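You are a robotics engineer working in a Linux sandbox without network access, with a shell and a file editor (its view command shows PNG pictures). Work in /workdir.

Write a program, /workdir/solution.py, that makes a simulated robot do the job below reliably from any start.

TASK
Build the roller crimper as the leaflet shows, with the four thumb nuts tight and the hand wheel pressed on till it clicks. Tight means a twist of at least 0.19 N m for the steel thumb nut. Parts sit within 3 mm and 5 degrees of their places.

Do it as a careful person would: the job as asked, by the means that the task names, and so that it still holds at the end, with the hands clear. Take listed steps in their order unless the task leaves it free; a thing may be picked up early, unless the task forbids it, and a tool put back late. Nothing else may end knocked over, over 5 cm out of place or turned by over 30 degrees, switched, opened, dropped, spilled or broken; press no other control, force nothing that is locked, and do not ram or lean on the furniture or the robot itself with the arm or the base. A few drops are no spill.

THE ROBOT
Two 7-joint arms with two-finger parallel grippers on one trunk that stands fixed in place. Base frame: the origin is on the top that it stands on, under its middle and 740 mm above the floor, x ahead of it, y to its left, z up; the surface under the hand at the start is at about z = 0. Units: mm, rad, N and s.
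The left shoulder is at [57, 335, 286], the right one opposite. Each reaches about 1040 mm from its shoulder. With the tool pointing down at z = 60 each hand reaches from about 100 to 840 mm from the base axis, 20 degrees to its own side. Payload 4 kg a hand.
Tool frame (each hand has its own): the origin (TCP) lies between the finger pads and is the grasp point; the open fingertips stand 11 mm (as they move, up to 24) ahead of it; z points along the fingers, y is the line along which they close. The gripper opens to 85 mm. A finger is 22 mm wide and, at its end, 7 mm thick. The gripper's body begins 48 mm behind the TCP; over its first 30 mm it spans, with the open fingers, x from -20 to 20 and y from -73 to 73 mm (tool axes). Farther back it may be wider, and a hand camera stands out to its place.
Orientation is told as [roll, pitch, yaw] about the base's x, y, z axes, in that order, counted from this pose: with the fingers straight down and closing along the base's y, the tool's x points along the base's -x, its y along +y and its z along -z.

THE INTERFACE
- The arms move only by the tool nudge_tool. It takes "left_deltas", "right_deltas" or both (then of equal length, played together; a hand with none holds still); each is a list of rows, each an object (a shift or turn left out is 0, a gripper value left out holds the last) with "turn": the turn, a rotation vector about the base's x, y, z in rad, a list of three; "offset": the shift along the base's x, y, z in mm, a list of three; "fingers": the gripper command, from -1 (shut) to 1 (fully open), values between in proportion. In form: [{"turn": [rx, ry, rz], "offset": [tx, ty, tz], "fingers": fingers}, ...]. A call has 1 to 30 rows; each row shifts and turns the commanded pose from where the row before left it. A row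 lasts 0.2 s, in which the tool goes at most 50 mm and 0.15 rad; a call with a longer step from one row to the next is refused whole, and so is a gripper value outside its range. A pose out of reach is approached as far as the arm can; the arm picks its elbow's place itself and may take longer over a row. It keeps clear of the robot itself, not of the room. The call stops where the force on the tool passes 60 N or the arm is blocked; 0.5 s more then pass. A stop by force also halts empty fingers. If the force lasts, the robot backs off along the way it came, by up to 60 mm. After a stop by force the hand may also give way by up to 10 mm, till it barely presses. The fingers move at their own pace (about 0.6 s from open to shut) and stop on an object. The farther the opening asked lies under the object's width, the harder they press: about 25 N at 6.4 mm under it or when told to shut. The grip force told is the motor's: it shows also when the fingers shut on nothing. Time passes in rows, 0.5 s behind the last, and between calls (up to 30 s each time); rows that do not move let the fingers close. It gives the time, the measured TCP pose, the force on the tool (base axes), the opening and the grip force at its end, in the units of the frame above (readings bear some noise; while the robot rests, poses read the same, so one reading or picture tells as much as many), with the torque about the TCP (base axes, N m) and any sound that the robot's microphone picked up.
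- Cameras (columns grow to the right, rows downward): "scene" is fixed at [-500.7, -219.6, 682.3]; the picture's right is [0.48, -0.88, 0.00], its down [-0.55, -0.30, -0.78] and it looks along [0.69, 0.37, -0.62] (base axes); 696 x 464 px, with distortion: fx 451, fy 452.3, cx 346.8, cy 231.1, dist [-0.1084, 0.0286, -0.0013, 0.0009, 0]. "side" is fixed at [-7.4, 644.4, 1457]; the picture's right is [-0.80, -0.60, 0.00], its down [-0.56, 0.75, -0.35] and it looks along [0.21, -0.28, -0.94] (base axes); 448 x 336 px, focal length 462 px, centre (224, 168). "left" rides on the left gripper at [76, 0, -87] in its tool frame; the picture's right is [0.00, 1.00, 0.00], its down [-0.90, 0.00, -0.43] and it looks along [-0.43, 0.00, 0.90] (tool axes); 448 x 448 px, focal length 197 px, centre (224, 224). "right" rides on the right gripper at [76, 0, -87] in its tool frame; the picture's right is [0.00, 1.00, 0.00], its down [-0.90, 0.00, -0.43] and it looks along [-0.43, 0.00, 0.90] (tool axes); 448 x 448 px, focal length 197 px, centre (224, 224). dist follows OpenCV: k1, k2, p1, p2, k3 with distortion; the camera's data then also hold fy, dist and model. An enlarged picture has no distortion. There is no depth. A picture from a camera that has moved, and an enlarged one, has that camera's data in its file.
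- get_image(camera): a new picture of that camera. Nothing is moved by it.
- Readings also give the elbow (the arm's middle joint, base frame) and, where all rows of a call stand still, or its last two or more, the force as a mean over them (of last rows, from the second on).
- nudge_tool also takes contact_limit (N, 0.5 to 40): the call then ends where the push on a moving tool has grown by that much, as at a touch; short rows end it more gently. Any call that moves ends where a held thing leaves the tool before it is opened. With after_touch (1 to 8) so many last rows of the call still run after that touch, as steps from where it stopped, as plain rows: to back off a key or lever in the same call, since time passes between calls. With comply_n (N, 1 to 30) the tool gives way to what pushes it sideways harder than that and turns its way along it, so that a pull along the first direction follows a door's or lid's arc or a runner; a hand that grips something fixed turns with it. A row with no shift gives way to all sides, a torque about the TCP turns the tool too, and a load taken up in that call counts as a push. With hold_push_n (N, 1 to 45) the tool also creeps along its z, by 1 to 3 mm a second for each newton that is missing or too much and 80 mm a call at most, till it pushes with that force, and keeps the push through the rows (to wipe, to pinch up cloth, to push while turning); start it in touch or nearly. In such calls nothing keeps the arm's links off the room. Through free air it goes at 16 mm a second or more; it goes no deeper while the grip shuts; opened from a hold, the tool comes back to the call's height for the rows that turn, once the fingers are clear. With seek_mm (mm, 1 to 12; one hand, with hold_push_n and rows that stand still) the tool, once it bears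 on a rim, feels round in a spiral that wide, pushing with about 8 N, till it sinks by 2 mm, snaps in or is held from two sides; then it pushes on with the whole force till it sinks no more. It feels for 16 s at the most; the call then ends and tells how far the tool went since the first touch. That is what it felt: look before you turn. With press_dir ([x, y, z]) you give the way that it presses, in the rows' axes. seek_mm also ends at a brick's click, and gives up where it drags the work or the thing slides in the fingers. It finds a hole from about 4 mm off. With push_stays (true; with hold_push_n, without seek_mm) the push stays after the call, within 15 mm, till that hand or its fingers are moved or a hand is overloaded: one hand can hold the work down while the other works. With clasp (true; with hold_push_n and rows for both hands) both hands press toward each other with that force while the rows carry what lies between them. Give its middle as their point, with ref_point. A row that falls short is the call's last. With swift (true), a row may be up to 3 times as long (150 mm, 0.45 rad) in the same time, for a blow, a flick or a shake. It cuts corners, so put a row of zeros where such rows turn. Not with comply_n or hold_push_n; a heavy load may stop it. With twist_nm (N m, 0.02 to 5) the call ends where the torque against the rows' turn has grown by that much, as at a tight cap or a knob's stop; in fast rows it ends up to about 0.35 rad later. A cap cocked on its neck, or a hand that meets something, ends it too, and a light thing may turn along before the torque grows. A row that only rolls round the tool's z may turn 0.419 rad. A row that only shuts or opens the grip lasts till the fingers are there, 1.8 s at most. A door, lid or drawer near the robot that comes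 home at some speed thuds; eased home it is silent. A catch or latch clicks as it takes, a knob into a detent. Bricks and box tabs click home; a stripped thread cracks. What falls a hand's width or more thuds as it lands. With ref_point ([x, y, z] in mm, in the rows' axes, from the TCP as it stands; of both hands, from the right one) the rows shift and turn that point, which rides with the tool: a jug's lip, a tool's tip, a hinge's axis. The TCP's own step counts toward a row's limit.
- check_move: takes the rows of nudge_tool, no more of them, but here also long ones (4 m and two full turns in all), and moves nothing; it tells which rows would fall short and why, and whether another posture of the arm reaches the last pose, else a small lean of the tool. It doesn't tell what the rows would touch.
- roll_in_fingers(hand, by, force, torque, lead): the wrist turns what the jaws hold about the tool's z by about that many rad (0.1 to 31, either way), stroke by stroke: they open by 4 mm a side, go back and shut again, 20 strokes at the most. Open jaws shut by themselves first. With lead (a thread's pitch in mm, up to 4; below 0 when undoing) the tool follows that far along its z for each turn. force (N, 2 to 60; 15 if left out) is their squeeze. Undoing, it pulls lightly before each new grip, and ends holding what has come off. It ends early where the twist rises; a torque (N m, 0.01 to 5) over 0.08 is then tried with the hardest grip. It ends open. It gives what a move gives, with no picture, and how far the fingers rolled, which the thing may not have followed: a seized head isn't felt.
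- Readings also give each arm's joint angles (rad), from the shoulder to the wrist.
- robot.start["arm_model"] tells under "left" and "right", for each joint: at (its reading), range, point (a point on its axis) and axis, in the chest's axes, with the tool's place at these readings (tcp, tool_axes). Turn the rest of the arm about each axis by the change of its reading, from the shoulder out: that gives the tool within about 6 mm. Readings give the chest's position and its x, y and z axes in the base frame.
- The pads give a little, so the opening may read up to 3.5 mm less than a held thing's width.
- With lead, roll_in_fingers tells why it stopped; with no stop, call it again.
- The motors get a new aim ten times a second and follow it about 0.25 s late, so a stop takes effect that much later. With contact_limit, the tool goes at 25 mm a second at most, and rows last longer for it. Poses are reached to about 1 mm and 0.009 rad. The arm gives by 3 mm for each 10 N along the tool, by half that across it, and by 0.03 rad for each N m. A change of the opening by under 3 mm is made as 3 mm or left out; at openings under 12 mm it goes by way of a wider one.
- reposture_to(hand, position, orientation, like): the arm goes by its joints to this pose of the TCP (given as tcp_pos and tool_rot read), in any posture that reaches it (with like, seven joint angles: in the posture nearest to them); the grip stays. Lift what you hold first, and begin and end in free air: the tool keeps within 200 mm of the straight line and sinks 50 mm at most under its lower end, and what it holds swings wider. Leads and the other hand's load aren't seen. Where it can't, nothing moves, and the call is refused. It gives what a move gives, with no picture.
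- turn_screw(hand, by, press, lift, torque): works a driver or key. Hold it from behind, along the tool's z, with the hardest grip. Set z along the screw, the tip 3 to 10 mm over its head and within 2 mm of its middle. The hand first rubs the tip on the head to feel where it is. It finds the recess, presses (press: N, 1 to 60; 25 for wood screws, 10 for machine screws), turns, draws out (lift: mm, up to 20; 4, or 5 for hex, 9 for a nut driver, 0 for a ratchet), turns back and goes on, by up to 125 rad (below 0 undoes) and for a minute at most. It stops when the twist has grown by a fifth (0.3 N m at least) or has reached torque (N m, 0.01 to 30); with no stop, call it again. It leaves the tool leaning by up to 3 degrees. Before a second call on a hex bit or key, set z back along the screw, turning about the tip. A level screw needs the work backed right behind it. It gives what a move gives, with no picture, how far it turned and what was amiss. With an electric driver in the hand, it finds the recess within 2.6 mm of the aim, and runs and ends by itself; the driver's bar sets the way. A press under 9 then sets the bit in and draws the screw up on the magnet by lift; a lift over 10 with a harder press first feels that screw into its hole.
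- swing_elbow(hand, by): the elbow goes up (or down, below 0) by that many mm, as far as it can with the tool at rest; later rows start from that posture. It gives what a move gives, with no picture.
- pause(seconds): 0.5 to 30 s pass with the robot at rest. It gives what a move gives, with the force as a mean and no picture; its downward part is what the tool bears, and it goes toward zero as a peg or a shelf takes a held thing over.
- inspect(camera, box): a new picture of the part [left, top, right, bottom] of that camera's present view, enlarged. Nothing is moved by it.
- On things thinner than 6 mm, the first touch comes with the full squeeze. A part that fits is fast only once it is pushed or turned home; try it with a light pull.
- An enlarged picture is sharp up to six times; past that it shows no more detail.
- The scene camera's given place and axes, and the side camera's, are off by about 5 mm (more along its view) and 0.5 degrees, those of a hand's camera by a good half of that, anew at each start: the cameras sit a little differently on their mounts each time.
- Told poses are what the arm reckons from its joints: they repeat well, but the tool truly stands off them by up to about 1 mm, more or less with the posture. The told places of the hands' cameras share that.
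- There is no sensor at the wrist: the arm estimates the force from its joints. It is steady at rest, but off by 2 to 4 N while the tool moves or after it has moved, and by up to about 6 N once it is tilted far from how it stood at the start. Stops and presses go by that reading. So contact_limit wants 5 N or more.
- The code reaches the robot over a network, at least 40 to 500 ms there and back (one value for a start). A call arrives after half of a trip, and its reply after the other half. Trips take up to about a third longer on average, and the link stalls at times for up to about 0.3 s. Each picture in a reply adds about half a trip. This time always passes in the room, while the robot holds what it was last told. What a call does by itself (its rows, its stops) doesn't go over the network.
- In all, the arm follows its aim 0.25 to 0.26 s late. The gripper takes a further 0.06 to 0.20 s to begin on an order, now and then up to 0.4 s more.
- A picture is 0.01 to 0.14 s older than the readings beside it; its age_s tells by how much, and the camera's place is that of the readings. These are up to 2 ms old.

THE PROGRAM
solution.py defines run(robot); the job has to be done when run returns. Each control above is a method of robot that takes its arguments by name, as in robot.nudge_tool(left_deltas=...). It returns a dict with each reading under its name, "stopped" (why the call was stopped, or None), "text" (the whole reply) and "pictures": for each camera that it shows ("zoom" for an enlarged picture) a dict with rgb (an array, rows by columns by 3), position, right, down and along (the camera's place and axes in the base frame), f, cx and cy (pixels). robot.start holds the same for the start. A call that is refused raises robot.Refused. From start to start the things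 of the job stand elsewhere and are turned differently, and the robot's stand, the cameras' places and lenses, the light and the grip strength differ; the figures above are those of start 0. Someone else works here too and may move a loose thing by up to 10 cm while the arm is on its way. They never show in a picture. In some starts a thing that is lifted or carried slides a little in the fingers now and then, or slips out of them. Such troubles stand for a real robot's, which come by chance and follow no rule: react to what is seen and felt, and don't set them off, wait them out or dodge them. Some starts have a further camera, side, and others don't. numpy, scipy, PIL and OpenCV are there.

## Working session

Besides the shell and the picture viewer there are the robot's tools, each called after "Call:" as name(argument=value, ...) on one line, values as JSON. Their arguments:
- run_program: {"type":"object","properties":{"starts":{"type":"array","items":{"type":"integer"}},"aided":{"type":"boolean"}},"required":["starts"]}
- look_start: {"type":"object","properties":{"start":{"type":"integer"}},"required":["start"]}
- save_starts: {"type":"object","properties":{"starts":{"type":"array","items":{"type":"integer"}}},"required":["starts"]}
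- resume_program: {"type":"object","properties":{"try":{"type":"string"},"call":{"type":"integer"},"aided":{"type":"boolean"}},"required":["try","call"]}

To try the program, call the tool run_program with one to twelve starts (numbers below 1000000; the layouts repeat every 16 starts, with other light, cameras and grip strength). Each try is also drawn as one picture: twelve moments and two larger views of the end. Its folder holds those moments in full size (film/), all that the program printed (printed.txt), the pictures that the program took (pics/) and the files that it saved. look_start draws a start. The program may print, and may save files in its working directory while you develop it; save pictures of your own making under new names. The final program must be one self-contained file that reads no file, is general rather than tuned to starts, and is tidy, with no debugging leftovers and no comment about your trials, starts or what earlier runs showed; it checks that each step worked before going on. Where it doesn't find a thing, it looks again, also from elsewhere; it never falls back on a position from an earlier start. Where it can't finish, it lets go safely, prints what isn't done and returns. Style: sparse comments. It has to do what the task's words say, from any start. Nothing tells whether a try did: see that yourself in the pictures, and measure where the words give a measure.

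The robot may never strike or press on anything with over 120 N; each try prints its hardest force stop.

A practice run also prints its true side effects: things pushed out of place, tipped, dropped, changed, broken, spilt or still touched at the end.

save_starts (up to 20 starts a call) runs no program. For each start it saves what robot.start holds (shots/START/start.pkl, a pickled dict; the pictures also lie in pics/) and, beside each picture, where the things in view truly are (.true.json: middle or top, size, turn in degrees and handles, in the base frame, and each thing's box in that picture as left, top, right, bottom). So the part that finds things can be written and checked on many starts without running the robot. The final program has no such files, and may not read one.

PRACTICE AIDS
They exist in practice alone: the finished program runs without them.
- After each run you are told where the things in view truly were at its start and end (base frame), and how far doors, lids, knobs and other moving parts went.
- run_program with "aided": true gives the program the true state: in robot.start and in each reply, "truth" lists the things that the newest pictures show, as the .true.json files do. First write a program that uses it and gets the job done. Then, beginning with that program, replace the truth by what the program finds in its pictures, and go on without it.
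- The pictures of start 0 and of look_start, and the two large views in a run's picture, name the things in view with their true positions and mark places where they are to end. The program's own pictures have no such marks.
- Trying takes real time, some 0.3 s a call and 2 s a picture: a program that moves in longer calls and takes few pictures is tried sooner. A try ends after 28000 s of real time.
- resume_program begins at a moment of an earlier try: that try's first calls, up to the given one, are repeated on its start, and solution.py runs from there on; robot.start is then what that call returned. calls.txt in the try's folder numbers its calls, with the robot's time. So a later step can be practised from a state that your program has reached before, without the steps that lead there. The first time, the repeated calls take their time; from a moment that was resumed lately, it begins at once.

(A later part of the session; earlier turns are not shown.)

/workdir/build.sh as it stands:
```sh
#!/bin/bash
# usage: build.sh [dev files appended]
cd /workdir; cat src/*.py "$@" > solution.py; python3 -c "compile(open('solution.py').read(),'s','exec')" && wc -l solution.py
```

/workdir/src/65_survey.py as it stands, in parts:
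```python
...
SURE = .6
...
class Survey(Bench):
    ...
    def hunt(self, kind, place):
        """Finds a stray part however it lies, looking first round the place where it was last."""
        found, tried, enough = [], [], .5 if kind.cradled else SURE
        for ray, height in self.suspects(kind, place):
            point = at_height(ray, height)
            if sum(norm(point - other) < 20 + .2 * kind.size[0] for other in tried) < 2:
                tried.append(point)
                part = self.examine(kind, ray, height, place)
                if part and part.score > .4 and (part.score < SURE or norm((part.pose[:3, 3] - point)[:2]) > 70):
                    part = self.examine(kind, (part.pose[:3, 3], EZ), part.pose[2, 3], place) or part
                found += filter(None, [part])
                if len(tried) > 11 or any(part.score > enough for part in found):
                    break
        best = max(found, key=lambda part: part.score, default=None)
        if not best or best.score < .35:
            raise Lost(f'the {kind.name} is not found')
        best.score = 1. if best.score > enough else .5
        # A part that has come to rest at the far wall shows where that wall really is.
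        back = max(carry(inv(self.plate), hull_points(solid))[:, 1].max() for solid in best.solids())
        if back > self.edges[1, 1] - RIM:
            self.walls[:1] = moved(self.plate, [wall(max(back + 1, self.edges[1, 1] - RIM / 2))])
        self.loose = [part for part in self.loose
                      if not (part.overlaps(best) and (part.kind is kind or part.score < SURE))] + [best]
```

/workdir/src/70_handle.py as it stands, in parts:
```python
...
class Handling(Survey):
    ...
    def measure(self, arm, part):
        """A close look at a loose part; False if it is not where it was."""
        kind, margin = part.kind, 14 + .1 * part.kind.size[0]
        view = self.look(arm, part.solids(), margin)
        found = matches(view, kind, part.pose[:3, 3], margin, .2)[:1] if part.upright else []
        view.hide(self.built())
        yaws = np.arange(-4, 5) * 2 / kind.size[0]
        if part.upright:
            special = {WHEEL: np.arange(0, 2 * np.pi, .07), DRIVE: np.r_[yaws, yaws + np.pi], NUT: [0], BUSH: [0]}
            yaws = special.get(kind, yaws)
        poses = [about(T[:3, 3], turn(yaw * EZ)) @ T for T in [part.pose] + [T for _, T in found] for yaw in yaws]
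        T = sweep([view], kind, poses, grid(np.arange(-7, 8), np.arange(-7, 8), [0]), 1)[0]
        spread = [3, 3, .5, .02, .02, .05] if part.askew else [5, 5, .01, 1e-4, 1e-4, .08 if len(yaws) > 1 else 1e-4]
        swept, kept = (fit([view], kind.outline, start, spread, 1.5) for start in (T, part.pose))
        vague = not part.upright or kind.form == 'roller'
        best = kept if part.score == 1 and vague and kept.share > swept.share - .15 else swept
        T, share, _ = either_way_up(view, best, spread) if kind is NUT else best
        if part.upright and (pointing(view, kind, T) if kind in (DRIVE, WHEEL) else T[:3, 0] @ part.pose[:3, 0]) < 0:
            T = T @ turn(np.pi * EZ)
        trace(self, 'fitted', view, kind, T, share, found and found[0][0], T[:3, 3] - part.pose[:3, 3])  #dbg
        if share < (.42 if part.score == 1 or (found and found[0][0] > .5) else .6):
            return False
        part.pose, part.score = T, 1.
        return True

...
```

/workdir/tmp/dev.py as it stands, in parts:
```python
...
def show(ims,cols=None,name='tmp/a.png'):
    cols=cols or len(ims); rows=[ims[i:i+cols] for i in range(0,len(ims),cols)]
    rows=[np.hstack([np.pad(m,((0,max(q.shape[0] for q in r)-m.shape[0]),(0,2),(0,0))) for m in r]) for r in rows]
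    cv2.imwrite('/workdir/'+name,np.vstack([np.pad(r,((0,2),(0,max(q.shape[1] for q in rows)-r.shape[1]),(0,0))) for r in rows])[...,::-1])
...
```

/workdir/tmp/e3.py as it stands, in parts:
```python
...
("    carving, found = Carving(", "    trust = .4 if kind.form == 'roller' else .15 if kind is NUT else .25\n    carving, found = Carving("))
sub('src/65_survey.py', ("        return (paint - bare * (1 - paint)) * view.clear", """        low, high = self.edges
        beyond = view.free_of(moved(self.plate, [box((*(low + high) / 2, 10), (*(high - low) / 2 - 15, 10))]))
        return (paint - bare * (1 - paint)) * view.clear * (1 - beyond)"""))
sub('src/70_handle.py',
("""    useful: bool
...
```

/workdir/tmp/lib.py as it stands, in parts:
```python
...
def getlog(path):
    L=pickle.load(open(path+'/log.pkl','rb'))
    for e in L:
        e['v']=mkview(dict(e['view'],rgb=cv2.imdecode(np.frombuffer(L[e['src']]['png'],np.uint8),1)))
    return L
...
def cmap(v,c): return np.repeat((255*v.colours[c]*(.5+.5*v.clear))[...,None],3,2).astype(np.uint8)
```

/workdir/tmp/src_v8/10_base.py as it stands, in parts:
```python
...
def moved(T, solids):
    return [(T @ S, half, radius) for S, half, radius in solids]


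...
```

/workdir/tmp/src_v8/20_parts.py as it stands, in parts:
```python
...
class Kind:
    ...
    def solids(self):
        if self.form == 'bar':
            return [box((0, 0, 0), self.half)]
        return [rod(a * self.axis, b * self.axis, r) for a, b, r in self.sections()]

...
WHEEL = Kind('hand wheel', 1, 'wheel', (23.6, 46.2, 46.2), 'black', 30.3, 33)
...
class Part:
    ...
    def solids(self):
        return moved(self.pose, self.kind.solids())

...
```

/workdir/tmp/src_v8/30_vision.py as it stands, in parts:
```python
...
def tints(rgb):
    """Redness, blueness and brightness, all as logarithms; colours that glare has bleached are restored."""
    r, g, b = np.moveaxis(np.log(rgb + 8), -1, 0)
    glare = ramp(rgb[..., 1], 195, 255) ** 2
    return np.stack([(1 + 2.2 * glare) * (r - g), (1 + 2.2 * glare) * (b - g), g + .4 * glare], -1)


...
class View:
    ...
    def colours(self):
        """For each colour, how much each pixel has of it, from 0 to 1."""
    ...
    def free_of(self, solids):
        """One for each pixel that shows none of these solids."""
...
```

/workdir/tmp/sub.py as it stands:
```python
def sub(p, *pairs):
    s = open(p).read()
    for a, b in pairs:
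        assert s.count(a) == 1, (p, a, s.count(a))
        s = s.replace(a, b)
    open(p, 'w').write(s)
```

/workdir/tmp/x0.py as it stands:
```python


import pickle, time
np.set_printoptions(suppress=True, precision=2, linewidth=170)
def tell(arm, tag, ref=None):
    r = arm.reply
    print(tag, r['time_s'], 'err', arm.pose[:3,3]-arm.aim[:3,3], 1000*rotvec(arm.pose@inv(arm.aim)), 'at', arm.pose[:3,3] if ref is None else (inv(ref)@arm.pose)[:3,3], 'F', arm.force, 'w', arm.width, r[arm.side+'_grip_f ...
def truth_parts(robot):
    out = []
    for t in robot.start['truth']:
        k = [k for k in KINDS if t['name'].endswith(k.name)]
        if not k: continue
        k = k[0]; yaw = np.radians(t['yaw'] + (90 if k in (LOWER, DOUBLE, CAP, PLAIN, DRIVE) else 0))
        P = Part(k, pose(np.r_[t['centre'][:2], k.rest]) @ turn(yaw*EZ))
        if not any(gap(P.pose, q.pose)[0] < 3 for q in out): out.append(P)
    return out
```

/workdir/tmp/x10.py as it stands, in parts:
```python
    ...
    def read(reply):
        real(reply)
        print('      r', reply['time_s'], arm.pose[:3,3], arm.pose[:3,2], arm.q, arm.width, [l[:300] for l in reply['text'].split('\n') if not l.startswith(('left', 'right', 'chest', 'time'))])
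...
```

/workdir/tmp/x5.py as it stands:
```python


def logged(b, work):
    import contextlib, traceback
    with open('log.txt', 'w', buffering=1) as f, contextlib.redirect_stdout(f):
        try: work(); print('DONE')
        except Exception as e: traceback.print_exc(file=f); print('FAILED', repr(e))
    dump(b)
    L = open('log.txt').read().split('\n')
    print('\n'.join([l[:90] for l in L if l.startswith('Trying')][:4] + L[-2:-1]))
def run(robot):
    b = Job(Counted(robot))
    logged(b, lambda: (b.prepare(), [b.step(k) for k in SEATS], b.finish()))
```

View /workdir/tmp/a.png

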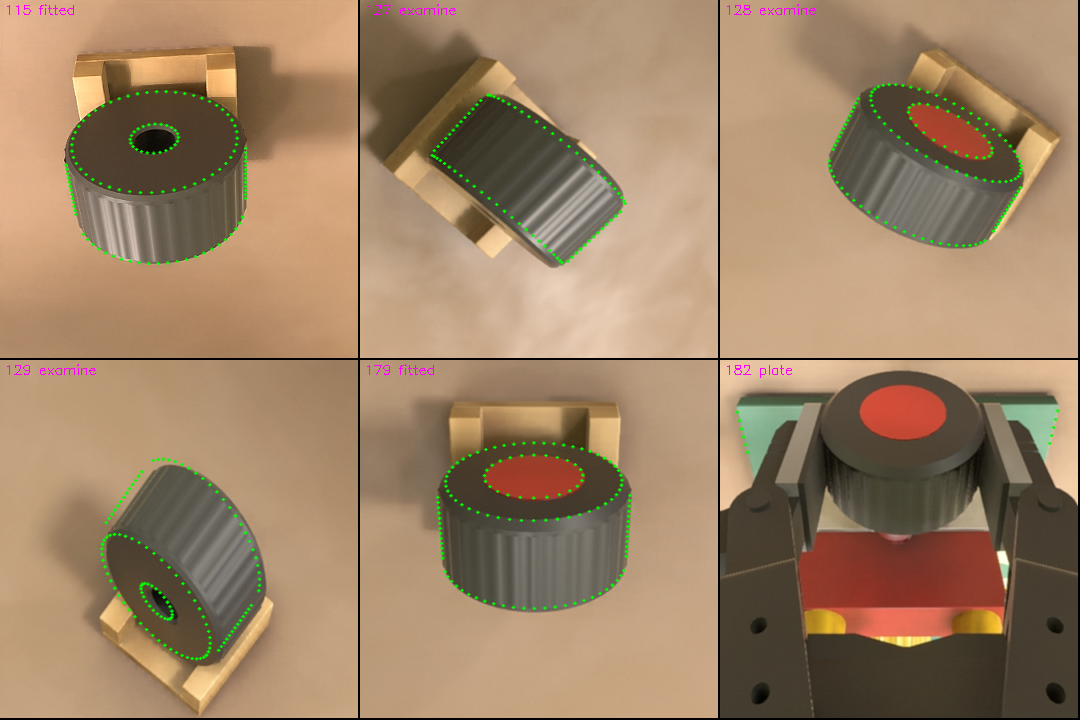

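```bash
cd /workdir && sed -n 1,135p src/30_vision.py; sed -n 85,128p src/40_find.py
```

```text
# ---------------------------------------------------------------- pictures and outlines

def tints(rgb):
    """Redness, blueness and brightness, all as logarithms; colours that glare has bleached are restored."""
    r, g, b = np.moveaxis(np.log(rgb + 8), -1, 0)
    glare = ramp(rgb[..., 1], 195, 255) ** 2
    return np.stack([(1 + 2.2 * glare) * (r - g), (1 + 2.2 * glare) * (b - g), g + .4 * glare], -1)


def table_tint(view):
    """The tint of the table, which is the reddest large surface in front of the robot."""
    uv = grid(*[np.arange(1, n, 3) for n in view.size])
    points, t = view.on_level(uv, 0), tints(view.sample(view.rgb, uv))
    ahead = (norm(points, axis=1) < 750) & (points[:, 0] > 0) & (view.sample(view.clear, uv) > .5)
    t = t[ahead] if ahead.sum() > 200 else t
    tint = np.percentile(t, 80, 0)
    for _ in range(3):
        tint = np.median(t[np.abs(t[:, 0] - tint[0]) < .07], 0)
    return tint


class View:
    """A picture with its camera; blind lists the solids that are known to stand in the way."""

    def __init__(self, picture, table, mount=np.eye(4), blind=()):
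        self.rgb = np.asarray(picture['rgb'], np.float32)
        axes = np.column_stack([picture['right'], picture['down'], picture['along']])
        self.told = pose(picture['position'], Rotation.from_matrix(axes).as_matrix())
        self.pose = self.told @ mount
        self.f = picture['f']
        self.centre = np.array([picture['cx'], picture['cy']]) - .5
        self.bulge = picture.get('dist', (0, 0))[:2]
        self.size = np.array(self.rgb.shape[1::-1])
        self.blind = []
        self.hide(blind)
        self.table = table_tint(self) if table is None else table

    def hide(self, solids):
        rays = self.rays(grid((0, self.size[0]), (0, self.size[1])))
        middle = unit(rays.sum(0))
        for solid in solids:
            way = solid[0][:3, 3] - self.eye
            spread = np.arccos((rays @ middle).min()) + np.arcsin(min(norm(solid[1]) / norm(way), 1))
            if norm(way) < norm(solid[1]) or np.arccos(unit(way) @ middle) < spread + .05:
                self.blind.append(solid)
        self.__dict__.pop('clear', None)

    @property
    def eye(self):
        return self.pose[:3, 3]

    def project(self, points, camera=None):
        T = self.pose if camera is None else camera
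        d = (points - T[:3, 3]) @ T[:3, :3]
        xy = d[..., :2] / np.maximum(d[..., 2:], 1e-2)
        if self.bulge[0]:
            r = np.minimum((xy ** 2).sum(-1, keepdims=True), 2)
            xy = xy * (1 + self.bulge[0] * r + self.bulge[1] * r * r)
        return self.centre + self.f * xy

    def rays(self, uv):
        xy = bent = (uv - self.centre) / self.f
        for _ in range(3):
            r = (xy ** 2).sum(1, keepdims=True)
            xy = bent / (1 + self.bulge[0] * r + self.bulge[1] * r * r)
        return unit(np.c_[xy, np.ones(len(xy))]) @ self.pose[:3, :3].T

    def on_level(self, uv, z):
        d = self.rays(uv)
        return self.eye + d * (z - self.eye[2]) / np.minimum(d[:, 2:], -1e-3)

    def scale(self, point):
        """Pixels to the millimetre at this point."""
        return self.f / max((point - self.eye) @ self.pose[:3, 2], 1)

    def sees(self, points, grow=.5):
        uv = self.project(points)
        return ((uv > 2) & (uv < self.size - 3)).all(-1) & ~hidden(self.blind, self.eye, points, grow)

    def sample(self, image, uv):
        flat = np.clip(uv, -9, 9999).astype(np.float32).reshape(-1, 2)
        rows = np.pad(flat, ((0, -len(flat) % 256), (0, 0))).reshape(-1, 256, 2)
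        out = cv2.remap(image, rows, None, cv2.INTER_LINEAR, borderMode=cv2.BORDER_REPLICATE)
        return out.reshape(-1, *image.shape[2:])[:len(flat)].reshape(*uv.shape[:-1], *image.shape[2:])

    @cached_property
    def colours(self):
        """For each colour, how much each pixel has of it, from 0 to 1."""
        tint = tints(cv2.GaussianBlur(self.rgb, (0, 0), .8)) - self.table.astype(np.float32)
        a, b, light = np.moveaxis(tint, -1, 0)
        table = ramp(np.abs(a), .1, .06) * ramp(np.abs(b), .15, .1)
        weight, lit = (cv2.blur(cv2.blur(m, (91, 91)), (61, 61)) for m in (table, table * light))
        light = light - lit / (weight + .02)
        green = ramp(-a - b, .15, .25) * ramp(-a, .2, .28) * ramp(b, -.22, -.12)
        grey = ramp(-a, .06, .13) * ramp(a, -.4, -.32) * ramp(np.abs(b - .14), .28, .18) * (1 - green)
        warm = ramp(a, -.35, -.27) * ramp(a, .3, .2)
        dark = ramp(-light, .7, 1) * ramp(np.abs(a + .1), .25, .17) * (1 - green)
        return {'table': table, 'green': green, 'red': ramp(a, .18, .36), 'blue': ramp(-a, .25, .4) * ramp(b, .25, .4),
                'yellow': ramp(-b, .14, .32) * warm, 'gold': ramp(-b, .1, .3) * warm,
                'wood': ramp(-b, .05, .13) * ramp(-b, .75, .55) * warm,
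                'mark': ramp(-b, .1, .25) * ramp(light, .1, .3),
                'steel': grey, 'white': grey * ramp(light, -.35, .15),
                'black': np.maximum(grey * ramp(light, .35, .1), dark)}

    @cached_property
    def clear(self):
        return self.free_of(self.blind)

    def free_of(self, solids):
        """One for each pixel that shows none of these solids."""
        mask = np.zeros(self.size[::-1], np.uint8)
        for solid in solids:
            points = hull_points(solid, 3)
            depth = (points - self.eye) @ self.pose[:3, 2] - 5
            cuts = [a + (b - a) * da / (da - db) for a, da in zip(points, depth) if da > 0
                    for b, db in zip(points[depth < 0], depth[depth < 0])]
            if (depth > 0).any():
                uv = self.project(np.vstack([points[depth > 0], *cuts]))
                cv2.fillConvexPoly(mask, cv2.convexHull(uv.astype(np.int32)), 1)
        mask[[0, -1]] = mask[:, [0, -1]] = 1
        return 1 - mask.astype(np.float32)

    def shows(self, name, points, unseen=0.):
        """The colour's share at points on the table."""
        return self.sample(unseen + (self.colours[name] - unseen) * self.clear, self.project(points))


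class Outline:
    """Points along edges. tone is the colour step expected from their left to their right, if any."""

    def __init__(self):
        self.pieces = []

    brown = sum(view.shows('table', points) > .5 for view in views).reshape(len(steps), -1) > 0
    seen = sum(view.sample(view.clear, view.project(points)) for view in views).reshape(len(steps), -1) > 0
    edges = []
    for on, known, across in ((brown, seen, np.abs(steps) < 300), (brown.T, seen.T, np.abs(steps) < 550)):
        off = steps[(on[:, across].sum(1) < .25 * known[:, across].sum(1)) & (known[:, across].mean(1) > .2)]
        edges.append([max(off[off < -300], default=-700), min(off[off > 300], default=700)])
    return np.array(edges, float).T


def matches(view, kind, near, reach, least=.4):
    """Places within reach of near where the part's silhouette fits its colour, as (score, pose)."""
    cell = np.interp(max(kind.size), [16, 70, 220], [1, 1.6, 2.5])
    lean = norm((view.eye - near)[:2]) / (view.eye[2] - near[2])
    n = int((norm(kind.half[:2]) + kind.half[2] * min(lean, 2) * 1.3 + 8) / cell)
    m = n + int(reach / cell)
    points = near + cell * grid(np.arange(-m, m + 1), np.arange(-m, m + 1), [0])
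    evidence = view.shows(kind.colour, points, .35).reshape(2 * m + 1, -1)
    yaws = [0] if kind.form == 'ring' else np.arange(0, np.pi, np.pi / (60 if kind.size[0] > 100 else 30))
    corners, scores = hull_points(kind.solids()[0]), []
    blur = int(2 * max(4, 2.5 / view.scale(near)) / cell) | 1
    for yaw in yaws:
        rays = carry(pose(near) @ turn(yaw * EZ), corners) - view.eye
        flat = (view.eye + rays * (near[2] - view.eye[2]) / rays[:, 2:] - near)[:, 1::-1] / cell + n
        inside = np.zeros((2 * n + 1, 2 * n + 1), np.uint8)
        cv2.fillConvexPoly(inside, cv2.convexHull(np.round(16 * flat).astype(np.int32)), 1, shift=4)
        band = cv2.dilate(inside, np.ones((blur + 2, blur + 2), np.uint8)) - cv2.dilate(inside, None)
        inside = cv2.erode(inside, None)
        kernel = inside / max(inside.sum(), 1) - band / max(band.sum(), 1)
        scores.append(cv2.matchTemplate(evidence, kernel.astype(np.float32), cv2.TM_CCORR))
    best, which = np.max(scores, 0), np.argmax(scores, 0)
    peaks = (best > least) & (best == cv2.dilate(best, np.ones((int(24 / cell) | 1,) * 2, np.uint8)))
    return sorted(((float(best[i, j]), pose(near + cell * np.array([i + n - m, j + n - m, 0])) @
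                    turn(yaws[which[i, j]] * EZ)) for i, j in np.argwhere(peaks)), key=lambda found: -found[0])


def sightings(view, kind, allowed):
    """Every place where the view seems to show this kind of part; allowed tells which points may hold one."""
    mask = (view.colours[kind.colour] * view.clear > .5).astype(np.uint8)
    uv = np.argwhere(mask)[:, ::-1]
    points = view.on_level(uv, kind.rest)
    wrong = ~allowed(points)
    mask[uv[wrong, 1], uv[wrong, 0]] = 0
    count, labels = cv2.connectedComponents(cv2.morphologyEx(mask, cv2.MORPH_CLOSE, np.ones((3, 3), np.uint8)))
    found = []
```

```bash
cd /workdir && cat tmp/lib.py; for r in runs/059_* runs/060_* runs/062_*; do awk -v r=$r '/^## hand wheel/{f=1} f&&/fitted/{print r, $0; exit}' $r/log.txt; done
```

```text
import sys,time,glob; sys.path.insert(0,'/workdir/tmp')
from dev import *
exec(''.join(open(f).read() for f in sorted(glob.glob('/workdir/src/*.py'))))
np.set_printoptions(suppress=True,precision=2,linewidth=170)
def start(i): return pickle.load(open(f'/workdir/shots/{i}/start.pkl','rb'))
def truth(i):
    d={}
    for f in glob.glob(f'/workdir/shots/{i}/pics/*.true.json'):
        for t in json.load(open(f))['things']: d[(t['name'],tuple(t['centre']))]=t
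    return list(d.values())
KINDS=list(SEATS); KN={k.name:k for k in [*KINDS,CRADLE,SADDLE]}
def logview(e,mount=None):
    return View(e,e['tint'],e['mount'] if mount is None else mount,moved(e['tcp'],fingers(e['width'])))
def overlay(v,items,k=2,gamma=.7):
    im=cv2.resize((255*(np.clip(v.rgb,0,255)/255)**gamma).astype(np.uint8),None,fx=k,fy=k,interpolation=cv2.INTER_CUBIC)
    for outline,T,col in items:
        p=outline(carry(inv(T),v.eye)).placed(T,v)[0]
        for u in v.project(carry(T,p)): cv2.circle(im,tuple(np.round(((u+.5)*k-.5)*8).astype(int)),8,col,-1,cv2.LINE_AA,3)
    return im
def ol(kind): return lambda eye: part_outline(kind,eye)
class R: pass
def mkview(e):
    v=View.__new__(View); v.__dict__.update(e); v.rgb=v.rgb.astype(np.float32); v.maps={}; return v
def true_parts(i):
    r=R(); r.start={'truth':truth(i)}; g=dict(globals()); exec(open('/workdir/tmp/x0.py').read(),g); return g['truth_parts'](r)
def survey(path):
    i=int(path.split('start')[1]); r=R(); r.start=start(i); b=Survey(r)
    b.plate,b.edges,b.fixtures,log=pickle.load(open(path+'/views.pkl','rb'))
    return i,b,[mkview(e) for e in log]
def boxes(im,v,parts,k=1,col=(255,0,255)):
    for p in parts:
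        if v.sees(p.pose[None,:3,3])[0]:
            u=(v.project(hull_points(p.solids()[0]))*k).astype(np.int32); cv2.polylines(im,[cv2.convexHull(u)],True,col,1)
            cv2.putText(im,p.kind.name.split()[0][:3]+'%.2f'%p.score,tuple(map(int,u.max(0))),0,.35,(0,0,255))
    return im
def getlog(path):
    L=pickle.load(open(path+'/log.pkl','rb'))
    for e in L:
        e['v']=mkview(dict(e['view'],rgb=cv2.imdecode(np.frombuffer(L[e['src']]['png'],np.uint8),1)))
    return L
def label(im,t): cv2.putText(im,t,(4,14),0,.45,(255,0,255),1); return im
def cmap(v,c): return np.repeat((255*v.colours[c]*(.5+.5*v.clear))[...,None],3,2).astype(np.uint8)
runs/059_start208    fitted 146 0.68 0.7 [-0.75  1.35  0.  ]
runs/059_start220    fitted 82 0.6 0.71 [-0.76  0.39  0.  ]
runs/059_start221    fitted 104 0.47 0.53 [ 0.27 -0.71  0.  ]
runs/059_start222    fitted 83 0.69 0.64 [0.35 0.91 0.  ]
runs/059_start223    fitted 87 0.75 0.75 [ 1.95 -2.26  0.  ]
runs/059_start224    fitted 106 0.59 0.73 [-1.55 -2.86  0.  ]
runs/059_start225    fitted 77 0.69 0.73 [3.73 0.31 0.  ]
runs/059_start226    fitted 78 0.59 0.53 [-1.52 -1.26  0.  ]
runs/059_start227    fitted 91 0.56 0.51 [-4.08 -1.83  0.  ]
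runs/059_start228    fitted 79 0.71 0.54 [-4.27  1.93  0.  ]
runs/059_start229    fitted 128 0.7 0.7 [ 0.99 -2.31  0.  ]
runs/059_start230    fitted 112 0.57 0.7 [-0.48 -1.62  0.  ]
runs/060_start231    fitted 84 0.6 0.61 [-0.95 -1.99  0.  ]
runs/060_start232    fitted 134 0.58 0.92 [0.58 1.08 0.  ]
runs/060_start233    fitted 79 0.77 0.73 [-0.75  2.72  0.  ]
runs/060_start234    fitted 89 0.69 0.76 [-1.82 -1.66  0.  ]
runs/060_start235    fitted 82 0.53 0.71 [-0.23 -0.09  0.  ]
runs/060_start236    fitted 94 0.73 0.63 [-3.03  2.02  0.  ]
runs/060_start237    fitted 92 0.62 0.57 [2.05 5.14 0.  ]
runs/060_start238    fitted 128 0.6 0.44 [-1.89  4.18  0.  ]
runs/060_start240    fitted 100 0.69 0.74 [-0.91 -3.24  0.  ]
runs/060_start241    fitted 93 0.73 0.81 [-0.07 -2.38  0.  ]
runs/060_start242    fitted 153 0.57 0.52 [ 0.17 -1.    0.  ]
runs/062_start243    fitted 185 0.59 0.51 [-0.75 -3.61  0.  ]
runs/062_start244    fitted 86 0.7 0.76 [ 0.15 -1.17  0.  ]
runs/062_start245    fitted 87 0.59 0.85 [-0.81 -3.65  0.  ]
runs/062_start246    fitted 90 0.57 0.73 [-0.41 -0.28  0.  ]
runs/062_start247    fitted 87 0.7 0.67 [-1.01 -3.83  0.  ]
runs/062_start248    fitted 114 0.61 0.88 [-0.64  0.55  0.  ]
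runs/062_start249    fitted 88 0.67 0.74 [0.95 1.74 0.  ]
runs/062_start250    fitted 92 0.68 0.67 [1.19 1.59 0.  ]
runs/062_start251    fitted 86 0.71 0.77 [-4.96 -1.12  0.  ]
runs/062_start252    fitted 88 0.54 0.9 [0.   0.39 0.  ]
runs/062_start253    fitted 112 0.66 0.57 [2.57 1.35 0.  ]
runs/062_start254    fitted 115 0.53 0.42 [-5.82 -0.03  0.  ]
```

```bash
cd /workdir && cat > tmp/t34.py <<'EOF'
exec(open('/workdir/tmp/lib.py').read())
ims=[]
for r,i in (('062_start254',115),('062_start254',128),('060_start238',128),('062_start243',185),('059_start221',104),('060_start242',153)):
    e=getlog('runs/'+r)[i]; v=e['v']
    tint=tints(cv2.GaussianBlur(v.rgb,(0,0),.8))-v.table
    m=(1-v.free_of([(T,h-5,rad-5) for T,h,rad in moved(e['T'],WHEEL.solids())]))>0; m[[0,-1]]=0; m[:,[0,-1]]=0
    tb=v.colours['table']>.5
    print(r,i,'table',v.table,'local',np.median(tint[tb],0) if tb.any() else None,'\n  wheel',np.percentile(tint[m],[10,50,90],axis=0).T.round(2).tolist(), v.colours['black'][m].mean())
    ims+= [cv2.resize(x,(220,220)) for x in (v.rgb.astype(np.uint8),cmap(v,'black'),cmap(v,'table'))]
show(ims,6)
EOF
python3 tmp/t34.py
```

```text
062_start254 115 table [ 0.28 -0.28  5.03] local [ 0.01 -0.03 -0.05] 
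  wheel [[-0.18, -0.05, 0.0], [-0.09, -0.0, 0.16], [-1.03, -0.97, -0.26]] 0.3299747
062_start254 128 table [ 0.21 -0.26  4.99] local [-0.01  0.01  0.06] 
  wheel [[-0.18, -0.16, 0.74], [-0.11, 0.11, 0.17], [-0.94, -0.67, -0.26]] 0.49686962
060_start238 128 table [ 0.19 -0.21  5.15] local [ 0.01 -0.05 -0.21] 
  wheel [[-0.18, -0.07, 0.0], [-0.11, -0.02, 0.12], [-1.23, -1.16, -0.48]] 0.3517461
062_start243 185 table [ 0.17 -0.21  5.  ] local [ 0.01 -0.04 -0.08] 
  wheel [[-0.17, -0.08, -0.03], [-0.03, 0.03, 0.11], [-1.13, -1.06, -0.54]] 0.41183147
059_start221 104 table [ 0.19 -0.19  5.07] local [-0.01  0.    0.  ] 
  wheel [[-0.19, -0.15, -0.01], [-0.06, 0.04, 0.19], [-1.09, -0.83, -0.22]] 0.48881978
060_start242 153 table [ 0.16 -0.18  5.14] local [-0.01  0.    0.02] 
  wheel [[-0.18, -0.16, 0.0], [-0.08, 0.03, 0.18], [-1.04, -0.76, -0.19]] 0.4842238
```

View /workdir/tmp/a.png

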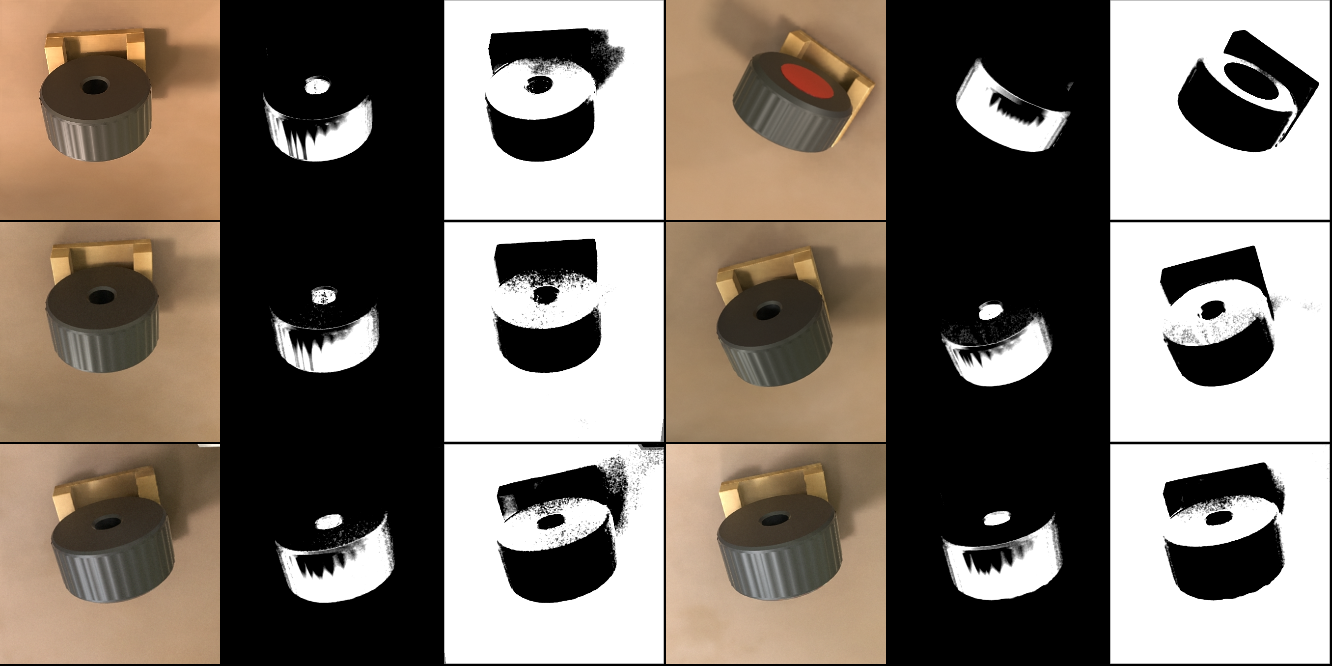

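```bash
cd /workdir && python3 - <<'EOF'
exec(open('tmp/sub.py').read())
sub('src/65_survey.py',
('''        found, tried, enough = [], [], .5 if kind.cradled else SURE
''','''        found, tried, enough = [], [], {'roller': .5, 'wheel': .42}.get(kind.form, SURE)
'''))
sub('src/70_handle.py',
('''        if share < (.42 if part.score == 1 or (found and found[0][0] > .5) else .6):
''','''        coloured = found and found[0][0] > (.35 if kind is WHEEL else .5)
        if share < (.42 if part.score == 1 or coloured else .6):
'''))
EOF
./resume.sh 062_start243 68 tmp/x6.py && cp solution.py tmp/r243.py
```

```text
2337 solution.py
```

Call:
resume_program(try="062_start243", call=68)

```text
start 243: the program ran to its end; ended at 2077 s after 515 calls; force stops 0; side effects: none; picture: runs/065_start243/film.png
truly, at the start (base frame, mm): lower bearing block middle [163.0, -280.0, 13.0], turned 25.0 degrees; lower bearing block middle [113.0, -30.0, 13.0], turned -93.0 degrees; plain roller middle [266.0, 344.0, 23.0], turned -98.0 degrees; double bearing block middle [105.0, 144.0, 15.0], turned -138.0 degrees; double bearing block middle [386.0, -286.0, 15.0], turned -32.0 degrees; drive roller middle [318.0, 417.0, 23.0], turned -93.0 degrees; bearing cap middle [133.0, -181.0, 14.0], turned -69.0 degrees; bearing cap middle [544.0, -116.0, 14.0], turned -123.0 degrees; spring bush middle [291.0, -79.0, 8.0], turned 105.0 degrees; spring bush middle [245.0, -69.0, 8.0], turned -33.0 degrees; spring bush middle [60.0, -260.0, 8.0], turned -76.0 degrees; spring bush middle [460.0, -164.0, 8.0], turned 16.0 degrees; feed table middle [211.0, 633.0, 20.0], turned -177.0 degrees; depth stop middle [113.0, 496.0, 26.0], turned -2.0 degrees; steel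 thumb nut middle [36.0, -177.0, 7.0], turned 112.0 degrees; steel thumb nut middle [342.0, -65.0, 7.0], turned -98.0 degrees
truly, at the end (base frame, mm): lower bearing block middle [268.0, 273.0, 23.0], turned -90.0 degrees; lower bearing block middle [268.0, 28.0, 23.0], turned -90.0 degrees; plain roller middle [267.0, 150.0, 36.0], turned 180.0 degrees; double bearing block middle [268.0, 273.0, 51.0], turned 90.0 degrees; double bearing block middle [268.0, 28.0, 51.0], turned -90.0 degrees; drive roller middle [268.0, 140.0, 66.0], turned 180.0 degrees; bearing cap middle [267.0, 28.0, 80.0], turned -90.0 degrees; bearing cap middle [268.0, 273.0, 80.0], turned -90.0 degrees; spring bush middle [292.0, 28.0, 102.0], turned 113.0 degrees; spring bush middle [242.0, 272.0, 102.0], turned -2.0 degrees; spring bush middle [292.0, 273.0, 102.0], turned 174.0 degrees; spring bush middle [242.0, 28.0, 102.0], turned 8.0 degrees; feed table middle [214.0, 151.0, 30.0], turned 90.0 degrees; depth stop middle [313.0, 150.0, 36.0], turned 90.0 degrees; steel thumb nut middle [242.0, 272.0, 117.0], turned 3.0 degrees; steel thumb nut middle [292.0, 28.0, 117.0], turned -161.0 degrees
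Trying again: the drive roller slipped out of the fingers.
Trying again: the bearing cap slipped out of the fingers.
Trying again: the thumb nut could not be picked up where it lay.
Trying again: the thumb nut slipped out of the fingers.
DONE
```

```bash
cd /workdir && grep -n "##\|^plan\|pass on\|Trying\|poise\|held up" runs/065_start243/log.txt | cut -c1-150 | head -70; ./build.sh tmp/dbg.py tmp/x5.py
```

```text
1:## lower bearing block call 68 t 167.2
9:plan lower bearing block left [ 194. -210.    9.] 2.98 0.6 85 turn True [  0. -13.   7.]
12:pass on [151.49 -70.41  13.  ] [0. 0. 1.] 0
15:## lower bearing block call 92 t 216.8
16:plan lower bearing block right [151. -70.  13.] 0.79 0.0 40.0 lift True [ 0.  0. 25.]
26:## plain roller call 113 t 261.8
27:plan plain roller left [265. 342.  23.] 3.82 0.2 38.6 lift True [-2.  0. 18.]
41:## double bearing block call 138 t 306.8
42:plan double bearing block right [ 386. -285.   15.] 0.39 0.0 40.0 lift True [ 0.  0. 28.]
50:## double bearing block call 155 t 334.8
51:plan double bearing block right [103. 146.  15.] 1.12 0.1 40.0 lift True [-1.  0. 29.]
59:## drive roller call 172 t 370.3
60:plan drive roller left [308. 416.  23.] 2.77 0.1 52.6 lift True [-1.  0. 17.]
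62:plan drive roller left [308. 416.  23.] 1.19 0.0 52.6 lift True [ 0.  0. 16.]
66:Trying again: the drive roller slipped out of the fingers.
67:## drive roller call 183 t 390.8
81:plan drive roller left [307. 414.  23.] 1.92 0.3 52.6 lift True [ 2.  0. 18.]
93:## bearing cap call 214 t 472.2
94:plan bearing cap left [ 133. -182.   14.] 1.23 0.1 40.0 lift True [ 1.  0. 29.]
102:## bearing cap call 230 t 499.5
103:plan bearing cap left [ 545. -114.   14.] 11.92 0.4 85 lift False [ 0.  1. 23.]
106:pass on [127.45 104.72  14.  ] [0. 0. 1.] 0
108:Trying again: the bearing cap slipped out of the fingers.
109:## bearing cap call 239 t 526.4
117:plan bearing cap right [127.  66.  14.] 0.53 0.0 40.0 lift True [ 0.  0. 28.]
125:## spring bush call 268 t 583.5
126:plan spring bush left [293. -78.   8.] 0.01 0.0 30.0 lift True [ 0.  0. 19.]
134:## spring bush call 287 t 633.0
135:plan spring bush left [ 460. -162.    8.] 0.03 0.0 38.0 lift True [ 0.  0. 19.]
143:## spring bush call 303 t 664.4
144:plan spring bush right [247. -67.   8.] 0.08 0.0 38.0 lift True [ 0.  0. 19.]
152:## spring bush call 322 t 707.2
153:plan spring bush left [  59. -260.    8.] 7.43 0.4 38.0 lift True [-3.  9. 22.]
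161:## thumb nut call 342 t 759.8
162:plan thumb nut right [343. -66.   7.] 0.01 0.0 47.0 lift True [ 0.  0. 19.]
165:Trying again: the thumb nut could not be picked up where it lay.
166:## thumb nut call 349 t 785.0
174:plan thumb nut left [ 282. -285.    7.] 0.04 0.0 47.0 lift True [ 0.  0. 19.]
185:## thumb nut call 391 t 1061.6
186:plan thumb nut left [ 287. -135.    7.] 0.08 0.0 39.0 lift True [-0.  0. 19.]
190:Trying again: the thumb nut slipped out of the fingers.
191:## thumb nut call 399 t 1086.3
199:plan thumb nut left [296. -69.   7.] 0.01 0.0 47.0 lift True [ 0. -0. 19.]
209:## thumb nut call 441 t 1370.0
210:plan thumb nut left [ 244. -132.    7.] 0.85 0.0 47.0 lift True [ 0.  0. 19.]
221:## thumb nut call 472 t 1642.2
222:plan thumb nut right [  31. -178.    7.] 3.3 0.4 47.0 lift True [ 2.  3. 22.]
233:## hand wheel call 507 t 1934.1
234:plan hand wheel right [ 291. -211.   30.] 2.58 0.3 68.2 lift True [ 2.  0. 14.]
236:plan hand wheel left [ 291. -214.   30.] 0.74 0.1 68.2 lift True [ 1. -0. 13.]
246:## feed table call 537 t 1990.4
247:plan feed table left [210. 632.  20.] 1.4 0.1 58.0 lift True [ 1.  0. 32.]
255:## depth stop call 553 t 2018.3
256:plan depth stop left [114. 496.  26.] 8.23 0.6 40.0 lift False [ 6.  0. 36.]
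259:pass on [326.35 -96.37  26.  ] [0. 0. 1.] 0
262:## depth stop call 565 t 2047.2
263:plan depth stop right [326. -96.  26.] 0.16 0.0 40.0 lift True [ 0.  0. 34.]
2329 solution.py
```

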